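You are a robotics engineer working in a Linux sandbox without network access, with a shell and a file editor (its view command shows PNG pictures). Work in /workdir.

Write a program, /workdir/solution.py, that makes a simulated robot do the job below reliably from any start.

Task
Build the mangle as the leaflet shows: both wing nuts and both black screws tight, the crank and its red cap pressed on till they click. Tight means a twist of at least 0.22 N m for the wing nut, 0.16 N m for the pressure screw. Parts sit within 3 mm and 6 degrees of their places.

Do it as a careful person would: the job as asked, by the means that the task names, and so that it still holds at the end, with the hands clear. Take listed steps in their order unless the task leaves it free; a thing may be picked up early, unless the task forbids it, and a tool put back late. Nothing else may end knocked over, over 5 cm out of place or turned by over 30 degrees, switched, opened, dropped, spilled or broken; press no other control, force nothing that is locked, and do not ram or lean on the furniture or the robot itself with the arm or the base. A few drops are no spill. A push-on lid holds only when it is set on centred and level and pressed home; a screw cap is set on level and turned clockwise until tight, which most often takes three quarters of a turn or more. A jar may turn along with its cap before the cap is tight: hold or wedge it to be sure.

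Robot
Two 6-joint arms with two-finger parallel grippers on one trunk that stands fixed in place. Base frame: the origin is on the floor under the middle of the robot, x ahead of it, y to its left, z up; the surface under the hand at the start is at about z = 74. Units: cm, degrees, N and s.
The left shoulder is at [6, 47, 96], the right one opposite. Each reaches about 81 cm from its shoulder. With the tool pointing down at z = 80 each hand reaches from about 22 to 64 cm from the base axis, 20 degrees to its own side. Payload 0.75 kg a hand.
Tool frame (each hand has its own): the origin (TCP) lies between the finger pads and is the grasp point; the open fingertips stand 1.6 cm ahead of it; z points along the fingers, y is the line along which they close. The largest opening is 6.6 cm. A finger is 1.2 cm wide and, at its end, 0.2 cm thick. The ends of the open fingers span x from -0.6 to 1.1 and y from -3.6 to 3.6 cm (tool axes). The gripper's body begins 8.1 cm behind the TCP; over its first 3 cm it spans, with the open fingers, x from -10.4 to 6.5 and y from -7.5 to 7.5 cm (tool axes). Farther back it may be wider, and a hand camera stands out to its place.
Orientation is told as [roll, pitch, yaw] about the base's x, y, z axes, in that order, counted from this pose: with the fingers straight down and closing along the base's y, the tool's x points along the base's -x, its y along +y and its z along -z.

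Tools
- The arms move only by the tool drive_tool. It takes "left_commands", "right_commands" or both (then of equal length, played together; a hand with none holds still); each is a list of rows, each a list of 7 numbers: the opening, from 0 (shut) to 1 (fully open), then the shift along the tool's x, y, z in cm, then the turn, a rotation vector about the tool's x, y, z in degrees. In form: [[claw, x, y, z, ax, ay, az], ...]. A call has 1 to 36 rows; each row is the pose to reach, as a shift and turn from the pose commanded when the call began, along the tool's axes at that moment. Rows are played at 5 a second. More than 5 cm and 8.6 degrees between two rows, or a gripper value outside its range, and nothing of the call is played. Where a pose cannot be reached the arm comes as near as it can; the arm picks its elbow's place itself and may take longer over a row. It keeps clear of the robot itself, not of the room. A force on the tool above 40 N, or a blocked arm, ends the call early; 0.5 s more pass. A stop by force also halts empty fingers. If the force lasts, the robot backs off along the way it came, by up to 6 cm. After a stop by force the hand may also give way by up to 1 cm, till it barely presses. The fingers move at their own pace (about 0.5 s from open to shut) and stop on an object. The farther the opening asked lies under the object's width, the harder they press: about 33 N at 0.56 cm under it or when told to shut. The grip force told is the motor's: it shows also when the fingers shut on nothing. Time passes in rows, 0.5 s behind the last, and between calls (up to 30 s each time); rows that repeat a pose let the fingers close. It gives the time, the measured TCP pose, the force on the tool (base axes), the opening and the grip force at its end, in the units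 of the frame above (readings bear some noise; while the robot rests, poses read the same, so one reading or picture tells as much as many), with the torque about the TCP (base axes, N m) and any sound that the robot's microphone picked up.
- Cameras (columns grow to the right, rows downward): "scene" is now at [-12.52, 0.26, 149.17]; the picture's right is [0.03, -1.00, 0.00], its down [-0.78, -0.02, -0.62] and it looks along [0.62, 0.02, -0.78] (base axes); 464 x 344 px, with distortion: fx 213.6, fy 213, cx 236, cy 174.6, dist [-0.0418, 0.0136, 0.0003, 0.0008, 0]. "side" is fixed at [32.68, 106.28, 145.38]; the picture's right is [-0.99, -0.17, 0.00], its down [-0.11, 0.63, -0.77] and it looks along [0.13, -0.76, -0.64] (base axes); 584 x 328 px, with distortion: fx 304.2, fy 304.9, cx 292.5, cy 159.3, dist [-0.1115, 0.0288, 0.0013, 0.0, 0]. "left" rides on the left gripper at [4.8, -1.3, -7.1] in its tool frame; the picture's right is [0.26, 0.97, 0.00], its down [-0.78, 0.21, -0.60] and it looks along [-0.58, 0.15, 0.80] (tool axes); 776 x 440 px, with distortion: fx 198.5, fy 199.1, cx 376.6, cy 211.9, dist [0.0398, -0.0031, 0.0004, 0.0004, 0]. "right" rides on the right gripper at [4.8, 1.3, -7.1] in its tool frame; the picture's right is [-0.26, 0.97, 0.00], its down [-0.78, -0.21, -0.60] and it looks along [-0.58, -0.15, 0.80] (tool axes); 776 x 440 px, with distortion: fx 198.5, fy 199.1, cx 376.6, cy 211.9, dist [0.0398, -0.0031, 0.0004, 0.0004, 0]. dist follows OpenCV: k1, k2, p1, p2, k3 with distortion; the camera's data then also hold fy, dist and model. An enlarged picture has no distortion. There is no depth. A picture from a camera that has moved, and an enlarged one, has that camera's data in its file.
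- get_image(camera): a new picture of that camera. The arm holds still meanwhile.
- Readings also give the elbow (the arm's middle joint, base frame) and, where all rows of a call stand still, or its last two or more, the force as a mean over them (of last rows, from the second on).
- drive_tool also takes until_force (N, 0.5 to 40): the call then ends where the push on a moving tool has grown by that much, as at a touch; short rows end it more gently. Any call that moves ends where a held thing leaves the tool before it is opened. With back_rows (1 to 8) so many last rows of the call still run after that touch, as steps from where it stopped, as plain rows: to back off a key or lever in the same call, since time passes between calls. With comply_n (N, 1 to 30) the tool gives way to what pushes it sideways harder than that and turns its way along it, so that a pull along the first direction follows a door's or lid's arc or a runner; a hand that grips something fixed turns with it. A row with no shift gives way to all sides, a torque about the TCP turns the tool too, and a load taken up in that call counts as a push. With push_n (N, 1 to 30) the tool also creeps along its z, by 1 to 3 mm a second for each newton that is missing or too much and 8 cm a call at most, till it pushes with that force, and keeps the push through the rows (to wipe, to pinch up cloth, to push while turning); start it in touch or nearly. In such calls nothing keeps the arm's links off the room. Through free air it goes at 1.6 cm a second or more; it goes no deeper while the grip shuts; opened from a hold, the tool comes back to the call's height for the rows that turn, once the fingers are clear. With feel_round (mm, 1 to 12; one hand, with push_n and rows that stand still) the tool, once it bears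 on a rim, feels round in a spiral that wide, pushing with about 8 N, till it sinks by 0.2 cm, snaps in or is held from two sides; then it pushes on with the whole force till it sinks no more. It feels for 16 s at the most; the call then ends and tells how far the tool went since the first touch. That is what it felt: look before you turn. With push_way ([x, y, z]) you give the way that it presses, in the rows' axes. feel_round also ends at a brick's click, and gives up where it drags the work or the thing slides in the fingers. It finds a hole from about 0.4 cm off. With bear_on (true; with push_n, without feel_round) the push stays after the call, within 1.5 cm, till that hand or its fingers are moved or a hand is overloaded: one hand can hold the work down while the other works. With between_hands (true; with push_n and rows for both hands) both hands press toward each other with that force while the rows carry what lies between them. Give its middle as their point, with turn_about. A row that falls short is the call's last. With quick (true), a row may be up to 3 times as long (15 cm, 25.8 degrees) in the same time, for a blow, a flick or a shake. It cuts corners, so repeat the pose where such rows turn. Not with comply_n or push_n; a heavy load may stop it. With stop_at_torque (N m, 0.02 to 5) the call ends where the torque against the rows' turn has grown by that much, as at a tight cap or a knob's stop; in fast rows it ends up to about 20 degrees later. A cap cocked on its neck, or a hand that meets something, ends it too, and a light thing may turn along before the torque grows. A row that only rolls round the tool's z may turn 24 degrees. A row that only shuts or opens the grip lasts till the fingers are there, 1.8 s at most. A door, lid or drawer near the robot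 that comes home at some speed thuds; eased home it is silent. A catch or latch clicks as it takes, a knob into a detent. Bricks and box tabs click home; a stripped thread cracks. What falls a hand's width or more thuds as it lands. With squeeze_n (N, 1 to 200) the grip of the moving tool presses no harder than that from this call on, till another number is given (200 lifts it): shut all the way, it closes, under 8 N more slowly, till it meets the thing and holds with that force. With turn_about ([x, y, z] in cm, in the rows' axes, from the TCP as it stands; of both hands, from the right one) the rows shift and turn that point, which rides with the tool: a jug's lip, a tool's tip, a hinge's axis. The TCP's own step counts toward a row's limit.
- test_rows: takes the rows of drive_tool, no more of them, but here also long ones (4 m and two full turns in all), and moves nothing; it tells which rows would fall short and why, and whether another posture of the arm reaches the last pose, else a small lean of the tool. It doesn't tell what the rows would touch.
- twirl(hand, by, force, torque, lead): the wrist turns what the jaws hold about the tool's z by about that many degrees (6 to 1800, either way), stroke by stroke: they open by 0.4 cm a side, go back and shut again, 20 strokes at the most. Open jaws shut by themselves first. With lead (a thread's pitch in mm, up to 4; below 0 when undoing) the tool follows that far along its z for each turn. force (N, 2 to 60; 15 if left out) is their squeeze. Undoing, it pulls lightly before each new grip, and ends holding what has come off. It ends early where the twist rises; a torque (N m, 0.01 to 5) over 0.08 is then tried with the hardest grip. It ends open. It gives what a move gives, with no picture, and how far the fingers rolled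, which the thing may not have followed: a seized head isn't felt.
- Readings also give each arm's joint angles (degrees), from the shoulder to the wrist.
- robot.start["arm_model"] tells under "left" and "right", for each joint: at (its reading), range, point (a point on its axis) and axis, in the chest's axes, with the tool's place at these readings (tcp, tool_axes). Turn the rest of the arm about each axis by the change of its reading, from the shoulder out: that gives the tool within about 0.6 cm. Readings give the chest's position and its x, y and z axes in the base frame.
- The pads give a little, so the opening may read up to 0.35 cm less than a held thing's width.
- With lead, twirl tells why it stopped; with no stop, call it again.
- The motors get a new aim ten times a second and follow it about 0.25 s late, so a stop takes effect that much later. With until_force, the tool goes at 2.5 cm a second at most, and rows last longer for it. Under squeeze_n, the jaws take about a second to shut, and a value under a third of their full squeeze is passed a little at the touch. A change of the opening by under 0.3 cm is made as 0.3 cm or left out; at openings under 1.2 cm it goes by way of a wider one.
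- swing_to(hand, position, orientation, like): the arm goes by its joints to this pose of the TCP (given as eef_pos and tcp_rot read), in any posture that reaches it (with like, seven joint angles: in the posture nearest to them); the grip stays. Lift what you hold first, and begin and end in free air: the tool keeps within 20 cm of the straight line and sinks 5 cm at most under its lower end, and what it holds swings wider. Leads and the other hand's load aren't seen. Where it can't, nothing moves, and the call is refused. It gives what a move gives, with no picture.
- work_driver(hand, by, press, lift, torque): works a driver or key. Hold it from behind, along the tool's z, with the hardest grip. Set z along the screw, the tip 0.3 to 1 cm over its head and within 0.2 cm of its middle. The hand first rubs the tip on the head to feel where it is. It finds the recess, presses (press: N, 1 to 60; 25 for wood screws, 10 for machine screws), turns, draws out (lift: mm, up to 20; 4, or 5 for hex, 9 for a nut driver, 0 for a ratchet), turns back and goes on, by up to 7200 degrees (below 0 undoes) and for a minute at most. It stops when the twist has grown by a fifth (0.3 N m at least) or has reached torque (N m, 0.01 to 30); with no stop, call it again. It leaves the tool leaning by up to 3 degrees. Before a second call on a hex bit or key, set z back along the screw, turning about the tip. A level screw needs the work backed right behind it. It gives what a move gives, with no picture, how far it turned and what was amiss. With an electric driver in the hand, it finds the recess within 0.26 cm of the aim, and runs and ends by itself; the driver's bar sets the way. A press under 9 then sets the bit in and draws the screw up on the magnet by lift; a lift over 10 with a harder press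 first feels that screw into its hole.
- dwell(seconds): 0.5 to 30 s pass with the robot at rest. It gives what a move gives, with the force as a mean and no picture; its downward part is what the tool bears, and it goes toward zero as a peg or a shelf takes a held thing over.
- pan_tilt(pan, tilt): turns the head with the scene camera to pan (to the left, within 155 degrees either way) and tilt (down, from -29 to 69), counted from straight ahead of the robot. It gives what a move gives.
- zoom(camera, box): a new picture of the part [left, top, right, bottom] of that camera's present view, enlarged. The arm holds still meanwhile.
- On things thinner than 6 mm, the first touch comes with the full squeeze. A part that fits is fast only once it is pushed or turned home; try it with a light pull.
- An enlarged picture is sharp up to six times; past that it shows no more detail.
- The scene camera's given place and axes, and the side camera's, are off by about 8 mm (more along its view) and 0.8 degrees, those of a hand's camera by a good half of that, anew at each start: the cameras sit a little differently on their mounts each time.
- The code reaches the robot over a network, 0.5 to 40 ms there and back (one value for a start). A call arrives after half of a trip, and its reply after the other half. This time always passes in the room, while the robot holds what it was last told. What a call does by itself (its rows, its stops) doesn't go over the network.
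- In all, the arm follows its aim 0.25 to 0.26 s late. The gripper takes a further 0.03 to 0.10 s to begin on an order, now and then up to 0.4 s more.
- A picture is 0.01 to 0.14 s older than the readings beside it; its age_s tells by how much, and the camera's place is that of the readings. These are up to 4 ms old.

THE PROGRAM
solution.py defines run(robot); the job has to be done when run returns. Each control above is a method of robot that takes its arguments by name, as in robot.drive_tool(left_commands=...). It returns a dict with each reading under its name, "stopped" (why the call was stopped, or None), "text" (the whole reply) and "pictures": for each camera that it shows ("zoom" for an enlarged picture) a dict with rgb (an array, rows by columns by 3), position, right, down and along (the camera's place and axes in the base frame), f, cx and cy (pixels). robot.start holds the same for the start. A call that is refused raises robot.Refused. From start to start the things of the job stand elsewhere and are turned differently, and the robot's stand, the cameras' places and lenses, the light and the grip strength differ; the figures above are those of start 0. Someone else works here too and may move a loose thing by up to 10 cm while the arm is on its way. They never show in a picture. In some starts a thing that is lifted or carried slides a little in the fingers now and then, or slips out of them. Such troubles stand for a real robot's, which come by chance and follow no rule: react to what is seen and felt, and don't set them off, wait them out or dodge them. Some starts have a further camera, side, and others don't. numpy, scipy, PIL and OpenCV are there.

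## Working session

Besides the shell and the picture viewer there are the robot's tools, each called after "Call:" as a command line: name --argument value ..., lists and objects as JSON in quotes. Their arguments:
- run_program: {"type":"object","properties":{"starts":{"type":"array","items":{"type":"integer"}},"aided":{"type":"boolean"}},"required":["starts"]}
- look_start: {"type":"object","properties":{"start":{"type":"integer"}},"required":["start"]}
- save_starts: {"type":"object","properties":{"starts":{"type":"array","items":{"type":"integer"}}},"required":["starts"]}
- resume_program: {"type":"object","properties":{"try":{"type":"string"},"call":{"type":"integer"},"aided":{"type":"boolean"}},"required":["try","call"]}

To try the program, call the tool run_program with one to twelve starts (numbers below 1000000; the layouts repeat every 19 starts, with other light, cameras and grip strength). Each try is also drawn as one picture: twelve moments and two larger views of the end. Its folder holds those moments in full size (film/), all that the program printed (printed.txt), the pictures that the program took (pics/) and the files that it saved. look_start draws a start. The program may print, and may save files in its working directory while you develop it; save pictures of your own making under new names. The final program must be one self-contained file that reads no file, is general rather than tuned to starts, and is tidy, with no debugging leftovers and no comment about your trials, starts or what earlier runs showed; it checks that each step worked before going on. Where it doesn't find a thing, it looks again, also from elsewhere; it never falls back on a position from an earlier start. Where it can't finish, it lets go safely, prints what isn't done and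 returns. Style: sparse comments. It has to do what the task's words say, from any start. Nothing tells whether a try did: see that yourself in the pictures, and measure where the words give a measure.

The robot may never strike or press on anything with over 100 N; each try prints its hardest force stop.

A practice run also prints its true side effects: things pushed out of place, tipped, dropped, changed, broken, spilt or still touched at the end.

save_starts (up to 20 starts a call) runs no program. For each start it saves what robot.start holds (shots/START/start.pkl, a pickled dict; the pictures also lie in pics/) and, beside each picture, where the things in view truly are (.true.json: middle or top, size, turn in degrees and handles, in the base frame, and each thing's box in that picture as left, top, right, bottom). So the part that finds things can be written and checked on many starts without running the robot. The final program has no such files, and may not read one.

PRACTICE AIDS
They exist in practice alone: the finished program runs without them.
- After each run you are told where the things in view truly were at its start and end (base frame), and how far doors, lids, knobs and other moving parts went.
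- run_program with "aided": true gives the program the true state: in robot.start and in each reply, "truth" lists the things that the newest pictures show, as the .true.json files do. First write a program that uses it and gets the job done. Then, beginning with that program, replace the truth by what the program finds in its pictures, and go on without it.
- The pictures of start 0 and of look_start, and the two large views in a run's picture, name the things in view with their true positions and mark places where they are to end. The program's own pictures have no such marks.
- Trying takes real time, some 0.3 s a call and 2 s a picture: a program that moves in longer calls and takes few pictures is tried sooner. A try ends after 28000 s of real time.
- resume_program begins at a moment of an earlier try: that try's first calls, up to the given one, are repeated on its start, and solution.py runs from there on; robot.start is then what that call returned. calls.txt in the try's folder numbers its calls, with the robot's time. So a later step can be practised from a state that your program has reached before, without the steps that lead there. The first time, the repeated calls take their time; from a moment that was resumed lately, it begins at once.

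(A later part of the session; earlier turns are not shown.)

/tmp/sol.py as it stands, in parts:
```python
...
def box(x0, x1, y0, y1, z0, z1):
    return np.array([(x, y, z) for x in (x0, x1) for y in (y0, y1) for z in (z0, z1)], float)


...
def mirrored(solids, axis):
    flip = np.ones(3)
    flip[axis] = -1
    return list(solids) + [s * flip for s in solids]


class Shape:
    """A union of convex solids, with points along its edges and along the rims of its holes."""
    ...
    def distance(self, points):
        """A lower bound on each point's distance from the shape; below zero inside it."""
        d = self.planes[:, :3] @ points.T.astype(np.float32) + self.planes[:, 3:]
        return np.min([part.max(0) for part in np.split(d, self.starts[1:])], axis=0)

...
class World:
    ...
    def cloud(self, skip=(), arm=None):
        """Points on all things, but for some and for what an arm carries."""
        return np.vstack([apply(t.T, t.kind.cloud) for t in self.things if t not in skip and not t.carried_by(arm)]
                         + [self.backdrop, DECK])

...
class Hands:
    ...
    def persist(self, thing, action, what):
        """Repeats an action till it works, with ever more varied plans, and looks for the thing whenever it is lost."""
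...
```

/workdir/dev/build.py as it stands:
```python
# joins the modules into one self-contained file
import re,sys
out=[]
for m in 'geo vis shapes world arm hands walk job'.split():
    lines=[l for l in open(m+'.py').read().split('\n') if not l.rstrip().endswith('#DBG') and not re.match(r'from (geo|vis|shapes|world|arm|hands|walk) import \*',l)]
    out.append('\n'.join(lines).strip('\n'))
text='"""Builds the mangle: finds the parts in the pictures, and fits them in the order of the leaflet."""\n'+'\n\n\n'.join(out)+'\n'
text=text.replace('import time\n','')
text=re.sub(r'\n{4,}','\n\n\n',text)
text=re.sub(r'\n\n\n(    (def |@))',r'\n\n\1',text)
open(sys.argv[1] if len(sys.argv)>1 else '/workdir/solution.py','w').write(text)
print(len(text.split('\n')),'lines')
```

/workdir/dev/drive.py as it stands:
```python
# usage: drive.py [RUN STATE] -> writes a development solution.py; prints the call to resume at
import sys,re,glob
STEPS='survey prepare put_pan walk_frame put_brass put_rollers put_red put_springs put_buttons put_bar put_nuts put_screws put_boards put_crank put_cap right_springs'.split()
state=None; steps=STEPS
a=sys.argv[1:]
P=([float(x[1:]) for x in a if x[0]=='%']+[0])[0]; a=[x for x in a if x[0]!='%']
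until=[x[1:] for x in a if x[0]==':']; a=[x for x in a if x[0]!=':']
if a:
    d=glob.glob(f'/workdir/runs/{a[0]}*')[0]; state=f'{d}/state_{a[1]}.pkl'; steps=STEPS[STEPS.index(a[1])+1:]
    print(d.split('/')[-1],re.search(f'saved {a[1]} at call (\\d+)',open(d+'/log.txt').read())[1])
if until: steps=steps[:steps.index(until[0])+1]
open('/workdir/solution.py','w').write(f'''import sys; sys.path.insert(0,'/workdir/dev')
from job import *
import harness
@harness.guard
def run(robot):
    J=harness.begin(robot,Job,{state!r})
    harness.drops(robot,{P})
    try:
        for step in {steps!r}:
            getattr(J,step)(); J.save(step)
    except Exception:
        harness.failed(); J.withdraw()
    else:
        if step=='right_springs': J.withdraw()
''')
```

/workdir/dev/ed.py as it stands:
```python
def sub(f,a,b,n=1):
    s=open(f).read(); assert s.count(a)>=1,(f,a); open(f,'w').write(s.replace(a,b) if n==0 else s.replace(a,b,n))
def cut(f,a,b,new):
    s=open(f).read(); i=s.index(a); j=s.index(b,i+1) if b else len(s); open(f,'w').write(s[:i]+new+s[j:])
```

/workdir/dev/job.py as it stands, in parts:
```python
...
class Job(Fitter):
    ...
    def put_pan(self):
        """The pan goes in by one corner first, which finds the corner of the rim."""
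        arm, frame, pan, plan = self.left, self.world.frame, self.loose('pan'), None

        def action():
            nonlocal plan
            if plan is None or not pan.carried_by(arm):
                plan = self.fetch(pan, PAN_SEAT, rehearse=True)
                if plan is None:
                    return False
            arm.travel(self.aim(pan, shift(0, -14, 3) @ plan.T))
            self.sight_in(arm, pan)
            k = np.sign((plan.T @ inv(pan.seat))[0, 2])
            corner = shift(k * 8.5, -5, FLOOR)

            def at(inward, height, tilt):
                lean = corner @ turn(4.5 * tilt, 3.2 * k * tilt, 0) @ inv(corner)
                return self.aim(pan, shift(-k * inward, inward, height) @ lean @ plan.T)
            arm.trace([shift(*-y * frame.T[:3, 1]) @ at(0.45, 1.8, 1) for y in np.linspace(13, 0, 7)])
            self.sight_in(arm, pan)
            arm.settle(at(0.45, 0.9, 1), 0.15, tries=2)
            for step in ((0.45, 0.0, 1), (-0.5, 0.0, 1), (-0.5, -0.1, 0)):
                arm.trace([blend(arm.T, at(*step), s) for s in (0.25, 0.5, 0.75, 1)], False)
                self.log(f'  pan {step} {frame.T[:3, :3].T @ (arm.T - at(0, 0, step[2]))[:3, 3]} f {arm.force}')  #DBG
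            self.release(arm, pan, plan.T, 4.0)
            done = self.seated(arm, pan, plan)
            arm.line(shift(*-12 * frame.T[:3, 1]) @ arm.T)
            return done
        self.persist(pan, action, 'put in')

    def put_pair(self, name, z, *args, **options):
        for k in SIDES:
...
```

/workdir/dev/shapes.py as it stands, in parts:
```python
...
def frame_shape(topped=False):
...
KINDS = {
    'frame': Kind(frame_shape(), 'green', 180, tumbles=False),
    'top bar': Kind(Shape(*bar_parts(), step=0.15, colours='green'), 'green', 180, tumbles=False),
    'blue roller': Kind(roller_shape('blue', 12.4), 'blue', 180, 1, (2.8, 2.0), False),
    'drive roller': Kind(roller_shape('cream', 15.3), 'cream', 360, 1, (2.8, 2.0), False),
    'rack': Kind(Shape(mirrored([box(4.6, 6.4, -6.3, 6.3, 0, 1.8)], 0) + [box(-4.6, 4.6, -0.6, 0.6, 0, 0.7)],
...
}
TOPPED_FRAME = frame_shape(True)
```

```bash
cd /workdir/dev; cat > /tmp/e.py <<'EOF'
import sys; sys.path.insert(0,'/workdir/dev')
from ed import *
sub('shapes.py','''TOPPED_FRAME = frame_shape(True)''','''TOPPED_FRAME = frame_shape(True)
HOLLOW_PAN = Shape([], plain=mirrored([box(8.2, 8.48, -4.98, 4.98, 0, 1.98)], 0) + mirrored([box(-8.48, 8.48, 4.7, 4.98, 0, 1.98)], 1)
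                   + [box(-8.48, 8.48, -4.98, 4.98, 0, 0.15)])
KINDS['pan'].cloud = KINDS['pan'].cloud[HOLLOW_PAN.distance(KINDS['pan'].cloud) < 0.1]''')
sub('job.py','''        self.persist(pan, action, 'put in')
''','''        self.persist(pan, action, 'put in')
        pan.shape = HOLLOW_PAN
''')
EOF
python /tmp/e.py; python -c "
from job import *
print(len(KINDS['pan'].cloud))"; python build.py /tmp/sol.py; python -c "
import sys; sys.path.insert(0,'/tmp'); import sol; print('ok')"; python drive.py
```

```text
375
3038 lines
ok
```

Call:
run_program --starts '[59,48,52,35,36,37,71]' --aided true

```text
start 59: the program ran to its end; ended at 1799 s after 1229 calls; force stops 0; side effects: none; picture: runs/076_start59/film.png
truly, at the start (base frame, cm): mangle frame middle [54.2, 19.7, 83.8], turned -95.0 degrees; drip pan middle [58.3, -17.4, 75.0], turned -108.0 degrees; drive roller middle [51.4, 39.5, 76.8], turned -87.0 degrees; pressure roller middle [49.5, 47.0, 76.8], turned -87.0 degrees; top bar middle [34.8, 21.9, 75.3], turned -94.0 degrees; brass bearing middle [33.0, 2.3, 75.1], turned -70.0 degrees; sliding bearing middle [40.5, 4.4, 75.7], turned -73.0 degrees; coil spring middle [46.2, -8.6, 75.4], turned -117.0 degrees; spring button middle [35.5, -10.3, 74.7], turned -107.0 degrees; feed board middle [50.1, 56.7, 74.5], turned 3.0 degrees; brass bearing middle [33.7, -4.3, 75.1], turned -116.0 degrees; sliding bearing middle [40.4, -3.9, 75.7], turned -87.0 degrees; coil spring middle [29.9, -16.8, 75.4], turned -74.0 degrees; spring button middle [30.9, -11.5, 74.7], turned -112.0 degrees; feed board middle [54.0, 67.3, 74.5], turned -12.0 degrees; wing nut middle [48.6, 2.3, 75.0], turned -22.0 degrees
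truly, at the end (base frame, cm): mangle frame middle [40.2, 20.1, 83.8], turned -93.0 degrees; drip pan middle [40.1, 20.2, 76.6], turned -93.0 degrees; drive roller middle [40.3, 18.8, 80.4], turned 177.0 degrees; pressure roller middle [40.2, 20.0, 84.3], turned 177.0 degrees; top bar middle [40.2, 20.1, 91.9], turned -93.0 degrees; brass bearing middle [40.8, 30.6, 79.7], turned 87.0 degrees; sliding bearing middle [40.7, 30.5, 85.6], turned 87.0 degrees; coil spring middle [39.7, 9.6, 87.5], turned -56.0 degrees; spring button middle [39.7, 9.6, 89.0], turned -52.0 degrees; feed board middle [45.9, 19.7, 81.7], turned 87.0 degrees; brass bearing middle [39.7, 9.5, 79.7], turned -93.0 degrees; sliding bearing middle [39.6, 9.6, 85.6], turned -93.0 degrees; coil spring middle [40.8, 30.6, 87.5], turned -21.0 degrees; spring button middle [40.8, 30.6, 89.0], turned 53.0 degrees; feed board middle [34.6, 20.4, 81.7], turned -93.0 degrees; wing nut middle [37.7, 30.7, 92.8], turned 54.0 degrees
real 2069 cpu 99 MB 326

start 48: the program ran to its end; ended at 1815 s after 1220 calls; force stops 0; side effects: none; picture: runs/076_start48/film.png
truly, at the start (base frame, cm): mangle frame middle [52.6, 17.8, 83.8], turned -82.0 degrees; drip pan middle [57.0, -14.8, 75.0], turned -92.0 degrees; drive roller middle [42.7, 38.9, 76.8], turned -103.0 degrees; pressure roller middle [43.0, 46.6, 76.8], turned -103.0 degrees; top bar middle [36.1, 17.3, 75.3], turned -90.0 degrees; brass bearing middle [32.2, -0.3, 75.1], turned -86.0 degrees; sliding bearing middle [38.5, 2.4, 75.7], turned -84.0 degrees; coil spring middle [36.0, -12.7, 75.4], turned -91.0 degrees; spring button middle [35.7, -8.9, 74.7], turned -89.0 degrees; feed board middle [46.8,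 56.6, 74.5], turned -3.0 degrees; brass bearing middle [33.0, -4.5, 75.1], turned -90.0 degrees; sliding bearing middle [40.8, -4.2, 75.7], turned -111.0 degrees; coil spring middle [39.4, -17.4, 75.4], turned -75.0 degrees; spring button middle [31.7, -19.2, 74.7], turned -122.0 degrees; feed board middle [59.7, 67.7, 74.5], turned 8.0 degrees; wing nut middle [46.9, 0.0, 75.0], turned 34.0 degrees
truly, at the end (base frame, cm): mangle frame middle [42.5, 20.3, 83.8], turned -104.0 degrees; drip pan middle [42.4, 20.4, 76.6], turned -104.0 degrees; drive roller middle [42.2, 19.0, 80.4], turned 166.0 degrees; pressure roller middle [42.5, 20.3, 84.3], turned 166.0 degrees; top bar middle [42.5, 20.3, 91.9], turned -105.0 degrees; brass bearing middle [45.1, 30.5, 79.7], turned -104.0 degrees; sliding bearing middle [45.0, 30.5, 85.6], turned -104.0 degrees; coil spring middle [45.0, 30.5, 87.5], turned -43.0 degrees; spring button middle [44.9, 30.5, 89.1], turned -45.0 degrees; feed board middle [47.9, 18.8, 81.7], turned 76.0 degrees; brass bearing middle [39.9, 10.2, 79.7], turned -104.0 degrees; sliding bearing middle [39.8, 10.2, 85.6], turned -104.0 degrees; coil spring middle [39.8, 10.1, 87.5], turned 13.0 degrees; spring button middle [39.8, 10.1, 89.1], turned -76.0 degrees; feed board middle [37.0, 21.6, 81.7], turned -104.0 degrees; wing nut middle [42.0, 31.2, 92.8], turned 62.0 degrees
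real 2402 cpu 116 MB 325

start 52: the program ran to its end; ended at 1692 s after 1166 calls; force stops 0; side effects: none; picture: runs/076_start52/film.png
truly, at the start (base frame, cm): mangle frame middle [53.1, 31.8, 83.8], turned -89.0 degrees; drip pan middle [59.8, -4.3, 75.0], turned -95.0 degrees; drive roller middle [48.5, 50.2, 76.8], turned -91.0 degrees; pressure roller middle [47.3, 57.9, 76.8], turned -91.0 degrees; top bar middle [32.7, 34.0, 75.3], turned -88.0 degrees; brass bearing middle [36.3, 18.4, 75.1], turned -85.0 degrees; sliding bearing middle [48.1, 15.3, 75.7], turned -91.0 degrees; coil spring middle [41.1, 2.0, 75.4], turned -96.0 degrees; spring button middle [35.7, -1.7, 74.7], turned -100.0 degrees; feed board middle [45.2, 67.1, 74.5], turned -1.0 degrees; brass bearing middle [30.5, 8.6, 75.1], turned -70.0 degrees; sliding bearing middle [46.7, 1.0, 75.7], turned -106.0 degrees; coil spring middle [36.9, -6.0, 75.4], turned -76.0 degrees; spring button middle [28.8, -8.3, 74.7], turned -92.0 degrees; feed board middle [57.4, 78.0, 74.5], turned -8.0 degrees; wing nut middle [46.4, 10.9, 75.0], turned 10.0 degrees
truly, at the end (base frame, cm): mangle frame middle [41.9, 30.1, 83.8], turned -97.0 degrees; drip pan middle [41.8, 30.2, 76.6], turned -97.0 degrees; drive roller middle [41.7, 28.9, 80.4], turned 173.0 degrees; pressure roller middle [41.8, 30.1, 84.3], turned 173.0 degrees; top bar middle [41.9, 30.2, 91.9], turned -97.0 degrees; brass bearing middle [43.1, 40.6, 79.7], turned -97.0 degrees; sliding bearing middle [43.2, 40.5, 85.6], turned 83.0 degrees; coil spring middle [43.2, 40.5, 87.5], turned -61.0 degrees; spring button middle [43.3, 40.5, 89.1], turned 58.0 degrees; feed board middle [47.5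, 29.4, 81.7], turned 83.0 degrees; brass bearing middle [40.7, 19.7, 79.7], turned -97.0 degrees; sliding bearing middle [40.7, 19.7, 85.6], turned -97.0 degrees; coil spring middle [40.7, 19.7, 87.5], turned -25.0 degrees; spring button middle [40.8, 19.7, 89.1], turned -39.0 degrees; feed board middle [36.2, 30.7, 81.7], turned -97.0 degrees; wing nut middle [43.7, 19.3, 92.8], turned 47.0 degrees
real 1971 cpu 88 MB 346

start 35: the program ran to its end; ended at 1715 s after 1161 calls; force stops 0; side effects: none; picture: runs/076_start35/film.png
truly, at the start (base frame, cm): mangle frame middle [57.8, 21.0, 83.8], turned -101.0 degrees; drip pan middle [62.2, -10.3, 75.0], turned -90.0 degrees; drive roller middle [46.3, 40.2, 76.8], turned -95.0 degrees; pressure roller middle [45.6, 47.9, 76.8], turned -95.0 degrees; top bar middle [33.9, 20.4, 75.3], turned -87.0 degrees; brass bearing middle [34.4, 3.1, 75.1], turned -68.0 degrees; sliding bearing middle [40.3, 2.3, 75.7], turned -91.0 degrees; coil spring middle [53.2, -6.1, 75.4], turned -87.0 degrees; spring button middle [34.7, -11.3, 74.7], turned -87.0 degrees; feed board middle [50.5, 57.4, 74.5], turned 1.0 degrees; brass bearing middle [31.8, -4.6, 75.1], turned -72.0 degrees; sliding bearing middle [38.8, -5.7, 75.7], turned -93.0 degrees; coil spring middle [41.9, -19.6, 75.4], turned -63.0 degrees; spring button middle [34.8, -19.8, 74.7], turned -91.0 degrees; feed board middle [53.4, 67.6, 74.5], turned 4.0 degrees; wing nut middle [47.7, 1.6, 75.0], turned -17.0 degrees
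truly, at the end (base frame, cm): mangle frame middle [43.0, 22.6, 83.8], turned -97.0 degrees; drip pan middle [42.9, 22.8, 76.6], turned -97.0 degrees; drive roller middle [42.9, 21.4, 80.4], turned 173.0 degrees; pressure roller middle [43.0, 22.8, 84.3], turned 173.0 degrees; top bar middle [43.0, 22.7, 91.9], turned -97.0 degrees; brass bearing middle [44.4, 33.1, 79.7], turned 83.0 degrees; sliding bearing middle [44.4, 33.1, 85.6], turned -97.0 degrees; coil spring middle [44.4, 33.1, 87.5], turned -14.0 degrees; spring button middle [44.6, 33.1, 89.0], turned -36.0 degrees; feed board middle [48.6, 22.0, 81.7], turned 83.0 degrees; brass bearing middle [41.7, 12.3, 79.7], turned -97.0 degrees; sliding bearing middle [41.7, 12.3, 85.6], turned -97.0 degrees; coil spring middle [41.7, 12.3, 87.5], turned 32.0 degrees; spring button middle [41.6, 12.3, 89.0], turned 5.0 degrees; feed board middle [37.3, 23.3, 81.7], turned -97.0 degrees; wing nut middle [41.3, 33.5, 92.8], turned 57.0 degrees
real 2081 cpu 79 MB 325

start 36: the program ran to its end; ended at 1539 s after 1112 calls; force stops 0; side effects: none; picture: runs/076_start36/film.png
truly, at the start (base frame, cm): mangle frame middle [47.5, 35.0, 83.8], turned -90.0 degrees; drip pan middle [64.8, 3.7, 75.0], turned -91.0 degrees; drive roller middle [48.3, 54.1, 76.8], turned -77.0 degrees; pressure roller middle [45.1, 61.2, 76.8], turned -77.0 degrees; top bar middle [30.3, 32.9, 75.3], turned -88.0 degrees; brass bearing middle [29.6, 14.8, 75.1], turned -84.0 degrees; sliding bearing middle [36.2, 17.0, 75.7], turned -85.0 degrees; coil spring middle [27.8, 4.5, 75.4], turned -65.0 degrees; spring button middle [40.0, 6.7, 74.7], turned -113.0 degrees; feed board middle [44.4, 71.7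, 74.5], turned 1.0 degrees; brass bearing middle [27.0, 9.0, 75.1], turned -84.0 degrees; sliding bearing middle [46.9, 3.6, 75.7], turned -75.0 degrees; coil spring middle [33.1, -0.6, 75.4], turned -86.0 degrees; spring button middle [38.9, -0.1, 74.7], turned -104.0 degrees; feed board middle [41.2, 80.4, 74.5], turned -1.0 degrees; wing nut middle [42.6, 16.9, 75.0], turned 1.0 degrees
truly, at the end (base frame, cm): mangle frame middle [40.9, 33.5, 83.8], turned -99.0 degrees; drip pan middle [40.9, 33.6, 76.6], turned 81.0 degrees; drive roller middle [40.7, 32.3, 80.4], turned 171.0 degrees; pressure roller middle [41.0, 33.5, 84.3], turned 172.0 degrees; top bar middle [40.8, 33.6, 91.9], turned -99.0 degrees; brass bearing middle [42.5, 44.0, 79.7], turned -99.0 degrees; sliding bearing middle [42.5, 43.9, 85.6], turned 81.0 degrees; coil spring middle [42.5, 43.8, 87.5], turned -30.0 degrees; spring button middle [42.5, 43.8, 89.0], turned -62.0 degrees; feed board middle [46.6, 32.7, 81.7], turned 81.0 degrees; brass bearing middle [39.3, 23.2, 79.7], turned -99.0 degrees; sliding bearing middle [39.3, 23.2, 85.6], turned -99.0 degrees; coil spring middle [39.2, 23.1, 87.5], turned 43.0 degrees; spring button middle [39.1, 23.1, 89.0], turned -53.0 degrees; feed board middle [35.2, 34.4, 81.7], turned -99.0 degrees; wing nut middle [39.4, 44.4, 92.8], turned -124.0 degrees
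real 1741 cpu 93 MB 325

start 37: the program ran to its end; ended at 1538 s after 1072 calls; force stops 0; side effects: none; picture: runs/076_start37/film.png
truly, at the start (base frame, cm): mangle frame middle [53.5, 20.0, 83.8], turned -102.0 degrees; drip pan middle [60.6, -17.3, 75.0], turned -115.0 degrees; drive roller middle [50.4, 40.8, 76.8], turned -89.0 degrees; pressure roller middle [48.7, 48.4, 76.8], turned -89.0 degrees; top bar middle [33.1, 16.8, 75.3], turned -87.0 degrees; brass bearing middle [30.8, 2.0, 75.1], turned -88.0 degrees; sliding bearing middle [38.8, -0.2, 75.7], turned -83.0 degrees; coil spring middle [39.7, -12.6, 75.4], turned -75.0 degrees; spring button middle [33.7, -11.4, 74.7], turned -92.0 degrees; feed board middle [53.2, 56.7, 74.5], turned 3.0 degrees; brass bearing middle [31.5, -5.4, 75.1], turned -93.0 degrees; sliding bearing middle [40.3, -5.2, 75.7], turned -87.0 degrees; coil spring middle [34.1, -15.9, 75.4], turned -57.0 degrees; spring button middle [34.9, -20.2, 74.7], turned -106.0 degrees; feed board middle [46.7, 65.6, 74.5], turned -3.0 degrees; wing nut middle [46.9, 0.7, 75.0], turned -4.0 degrees
truly, at the end (base frame, cm): mangle frame middle [43.4, 21.2, 83.8], turned -97.0 degrees; drip pan middle [43.3, 21.3, 76.6], turned -97.0 degrees; drive roller middle [43.2, 19.9, 80.4], turned 173.0 degrees; pressure roller middle [43.5, 21.3, 84.3], turned 173.0 degrees; top bar middle [43.4, 21.2, 91.9], turned -97.0 degrees; brass bearing middle [44.6, 31.7, 79.7], turned -97.0 degrees; sliding bearing middle [44.7, 31.6, 85.6], turned -97.0 degrees; coil spring middle [44.6, 31.6, 87.5], turned -26.0 degrees; spring button middle [44.6, 31.5, 89.0], turned -38.0 degrees; feed board middle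 [37.7, 21.8, 81.7], turned -97.0 degrees; brass bearing middle [42.1, 10.8, 79.7], turned -97.0 degrees; sliding bearing middle [42.2, 10.8, 85.6], turned -97.0 degrees; coil spring middle [42.2, 10.8, 87.5], turned -4.0 degrees; spring button middle [42.1, 10.8, 89.0], turned -15.0 degrees; feed board middle [49.0, 20.4, 81.7], turned 83.0 degrees; wing nut middle [41.6, 32.0, 92.8], turned -142.0 degrees
real 1951 cpu 68 MB 326

start 71: the program ran to its end; ended at 1766 s after 1199 calls; force stops 0; side effects: none; picture: runs/076_start71/film.png
truly, at the start (base frame, cm): mangle frame middle [53.1, 31.8, 83.8], turned -89.0 degrees; drip pan middle [59.8, -4.3, 75.0], turned -95.0 degrees; drive roller middle [48.5, 50.2, 76.8], turned -91.0 degrees; pressure roller middle [47.3, 57.9, 76.8], turned -91.0 degrees; top bar middle [32.7, 34.0, 75.3], turned -88.0 degrees; brass bearing middle [36.3, 18.4, 75.1], turned -85.0 degrees; sliding bearing middle [48.1, 15.3, 75.7], turned -91.0 degrees; coil spring middle [41.1, 2.0, 75.4], turned -96.0 degrees; spring button middle [35.7, -1.7, 74.7], turned -100.0 degrees; feed board middle [45.2, 67.1, 74.5], turned -1.0 degrees; brass bearing middle [30.5, 8.6, 75.1], turned -70.0 degrees; sliding bearing middle [46.7, 1.0, 75.7], turned -106.0 degrees; coil spring middle [36.9, -6.0, 75.4], turned -76.0 degrees; spring button middle [28.8, -8.3, 74.7], turned -92.0 degrees; feed board middle [57.4, 78.0, 74.5], turned -8.0 degrees; wing nut middle [46.4, 10.9, 75.0], turned 10.0 degrees
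truly, at the end (base frame, cm): mangle frame middle [43.9, 28.6, 83.8], turned -103.0 degrees; drip pan middle [43.9, 28.5, 76.6], turned -103.0 degrees; drive roller middle [43.6, 27.4, 80.4], turned 167.0 degrees; pressure roller middle [44.0, 28.6, 84.3], turned 167.0 degrees; top bar middle [44.0, 28.6, 91.9], turned -103.0 degrees; brass bearing middle [46.3, 38.9, 79.7], turned -103.0 degrees; sliding bearing middle [46.4, 38.8, 85.6], turned 77.0 degrees; coil spring middle [46.4, 38.8, 87.5], turned 91.0 degrees; spring button middle [46.4, 38.8, 89.1], turned -55.0 degrees; feed board middle [49.5, 27.2, 81.7], turned 77.0 degrees; brass bearing middle [41.6, 18.4, 79.7], turned -103.0 degrees; sliding bearing middle [41.5, 18.3, 85.6], turned -103.0 degrees; coil spring middle [41.4, 18.3, 87.5], turned -32.0 degrees; spring button middle [41.4, 18.4, 89.0], turned -25.0 degrees; feed board middle [38.4, 29.9, 81.7], turned -103.0 degrees; wing nut middle [44.5, 17.7, 92.8], turned -141.0 degrees
real 2198 cpu 91 MB 325
```

```bash
cd /workdir/dev; cat an.py; for s in 59 48 52 35 36 37 71; do echo "== $s"; cat ../runs/076_start$s/printed.txt | head -5; tail -3 ../runs/076_start$s/log.txt | cut -c1-160; grep -c "left the tool" ../runs/076_start$s/log.txt; done
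```

```text
# an.py RUNPREFIX... : one line for each part, with all that is unusual
import sys,glob,re
import numpy as np
def vec(s): return np.array([float(x) for x in s.split()])
for pre in sys.argv[1:]:
  for d in sorted(glob.glob(f'/workdir/runs/{pre}*')):
    print('=====',d.split('/')[-1]); out=''
    for l in open(d+'/log.txt'):
        m=re.match(r'\[(\d+) (\d+)s\] +(.*)',l)
        if not m:
            if 'INJECTED' in l: out+=' {INJ}'
            elif 'left the' in l: out+=' {SLIP}'
            elif 'snap' in l: out+=' snap'
            elif 'stopped=' in l: out+=' {'+re.sub(r'drive_tool|stopped=None|heard=None| +',' ',l.strip())[:70]+'}'
            elif 'Trouble:' in l or 'Error' in l: out+='\n'+l.strip()
            continue
        n,t,x=m.groups(); tag=(re.findall(r'<\d+>',x) or [''])[0]; V=[vec(v) for v in re.findall(r'\[([-\d. e]+)\]',x)]; num=re.findall(r'(?<![\d.\[-])\d\.\d\d(?![\d\]])',re.sub(r'\[.*?\]','',x))
        w=x.split()[0]
        if w in('fetch','shift','carry'):
            x=re.sub(r' lean 0| height 0.0| bearing| lean','',x).replace(' height ',' h'); x=re.sub(r' to \[.*\] ?\S*','',x)
            out+=f'\n{n} '+x.replace('fetch ','')
        elif w=='spot':
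            if 'weak' not in x and max(map(float,num))<0.5: out+=f' spot{num}{tag}'.replace("'",'')
        elif w=='take':
            if np.abs(V[0][:3]).max()>0.3: out+=f' miss{V[0][:3]}'
        elif w=='holds':
            s=[float(a) for a in num]; v=V[1] if s[1]>s[0]+0.025 else V[0]
            if max(s)<0.4 or np.abs(v[:3]).max()>0.2 or np.abs(v[3:]).max()>2.5: out+=f' holds{max(s)}{v[[0,2,4]]}{tag}'
        elif w=='locate':
            if 'failed' in x or float(num[0])<0.4 or np.abs(V[0][:3]).max()>0.25: out+=' '+re.sub(r' fix.*','',x)+(str(V[0][:3]) if V else '')+tag
        elif w=='rubbed': out+=f' rub{V[0][2]}'
        elif w=='seated': out+=f' S{num[0]}/{num[1] if len(num)>1 else x.split()[-1]}{last if float(num[0])<0.45 or len(num)<2 or float(num[1])>0.45 else ""}'
        elif w=='inspect': last=tag
        elif w=='walk': out+=f'\n{n} '+re.sub(r' +',' ',x) if 'walk' not in out[-120:] else ' w'+re.search(r'reach (\S+)',x)[1]
        elif w=='button': out+=f' B{x.split()[1]}:{x.split()[5]}'+(f'({num[0]})' if float(num[0])<0.45 else '')
        elif w=='caged': out+=' cage'
        elif w=='turns': out+=' '+x[:11]
        elif w=='push': out+=f' p{x.split()[1]}'
        elif w=='shaft': out+=f' shaft{num[0]}{V[0][1:]}'
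        elif w=='===':
            if x.split()[2] in('prepare','put_pan','walk_frame','put_red','put_buttons','put_bar','put_nuts','put_screws','put_boards','put_cap'): out+=f' ={x.split()[2]}@{x.split()[-1]}'
        elif w in('recover','search','back','note'): out+=' |'+re.sub(r' +',' ',x)[:70]
    print(re.sub(r'\[ +','[',re.sub(r' +',' ',out)).strip())
== 59
real 2069 cpu 99 MB 326
[1227 1792s] button 1 0.67 n 175 0.03 [-0.37  3.26 -0.  ] <237>
[1227 1792s] stack frame [40.2, 20.1, 83.8] -93.0 | drip pan -0.09 -0.11 2.60 t0 | drive roller 1.29 0.17 6.40 t90 | pressure rolle 0.10 0.01 10.30 t90 | top ba
[1227 1792s] === saved right_springs at call 1227
3
== 48
real 2402 cpu 116 MB 325
[1218 1808s] button 1 0.71 n 174 -0.04 [ 1.43  3.25 -0.  ] <226>
[1218 1808s] stack frame [42.5, 20.3, 83.8] -104.0 | drip pan -0.07 -0.12 2.60 t0 | drive roller 1.33 0.02 6.40 t90 | pressure rolle 0.00 0.00 10.30 t90 | top b
[1218 1808s] === saved right_springs at call 1218
3
== 52
real 1971 cpu 88 MB 346
[1164 1685s] button 1 0.62 n 167 0.20 [-0.53  3.31 -0.  ] <217>
[1164 1685s] stack frame [41.9, 30.1, 83.8] -97.0 | drip pan -0.09 -0.11 2.60 t0 | drive roller 1.22 -0.05 6.40 t90 | pressure rolle 0.01 -0.10 10.30 t90 | top 
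[1164 1685s] === saved right_springs at call 1164
3
== 35
real 2081 cpu 79 MB 325
[1159 1709s] button 1 0.68 n 175 -0.06 [ 0.49  2.84 -0.  ] <225>
[1159 1709s] stack frame [43.0, 22.6, 83.8] -97.0 | drip pan -0.19 -0.12 2.60 t0 | drive roller 1.20 0.05 6.40 t90 | pressure rolle -0.20 -0.02 10.30 t90 | top 
[1159 1709s] === saved right_springs at call 1159
0
== 36
real 1741 cpu 93 MB 325
[1110 1532s] button 1 0.68 n 168 -0.18 [ 3.43  2.91 -0.  ] <199>
[1110 1532s] stack frame [40.9, 33.5, 83.8] -99.0 | drip pan -0.10 -0.02 2.60 t0 | drive roller 1.22 -0.01 6.40 t90 | pressure rolle -0.02 0.10 10.30 t90 | top 
[1110 1532s] === saved right_springs at call 1110
2
== 37
real 1951 cpu 68 MB 326
[1070 1532s] button 1 0.70 n 175 -0.10 [ 1.96  2.74 -0.  ] <198>
[1070 1532s] stack frame [43.4, 21.2, 83.8] -97.0 | drip pan -0.09 -0.11 2.60 t0 | drive roller 1.31 -0.04 6.40 t90 | pressure rolle -0.11 0.09 10.30 t90 | top 
[1070 1532s] === saved right_springs at call 1070
0
== 71
real 2198 cpu 91 MB 325
[1197 1759s] button 1 0.71 n 175 -0.17 [ 3.18  3.29 -0.  ] <217>
[1197 1759s] stack frame [43.9, 28.6, 83.8] -103.0 | drip pan 0.10 0.02 2.60 t0 | drive roller 1.24 -0.02 6.40 t90 | pressure rolle -0.02 0.10 10.30 t90 | top b
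[1197 1759s] === saved right_springs at call 1197
3
```

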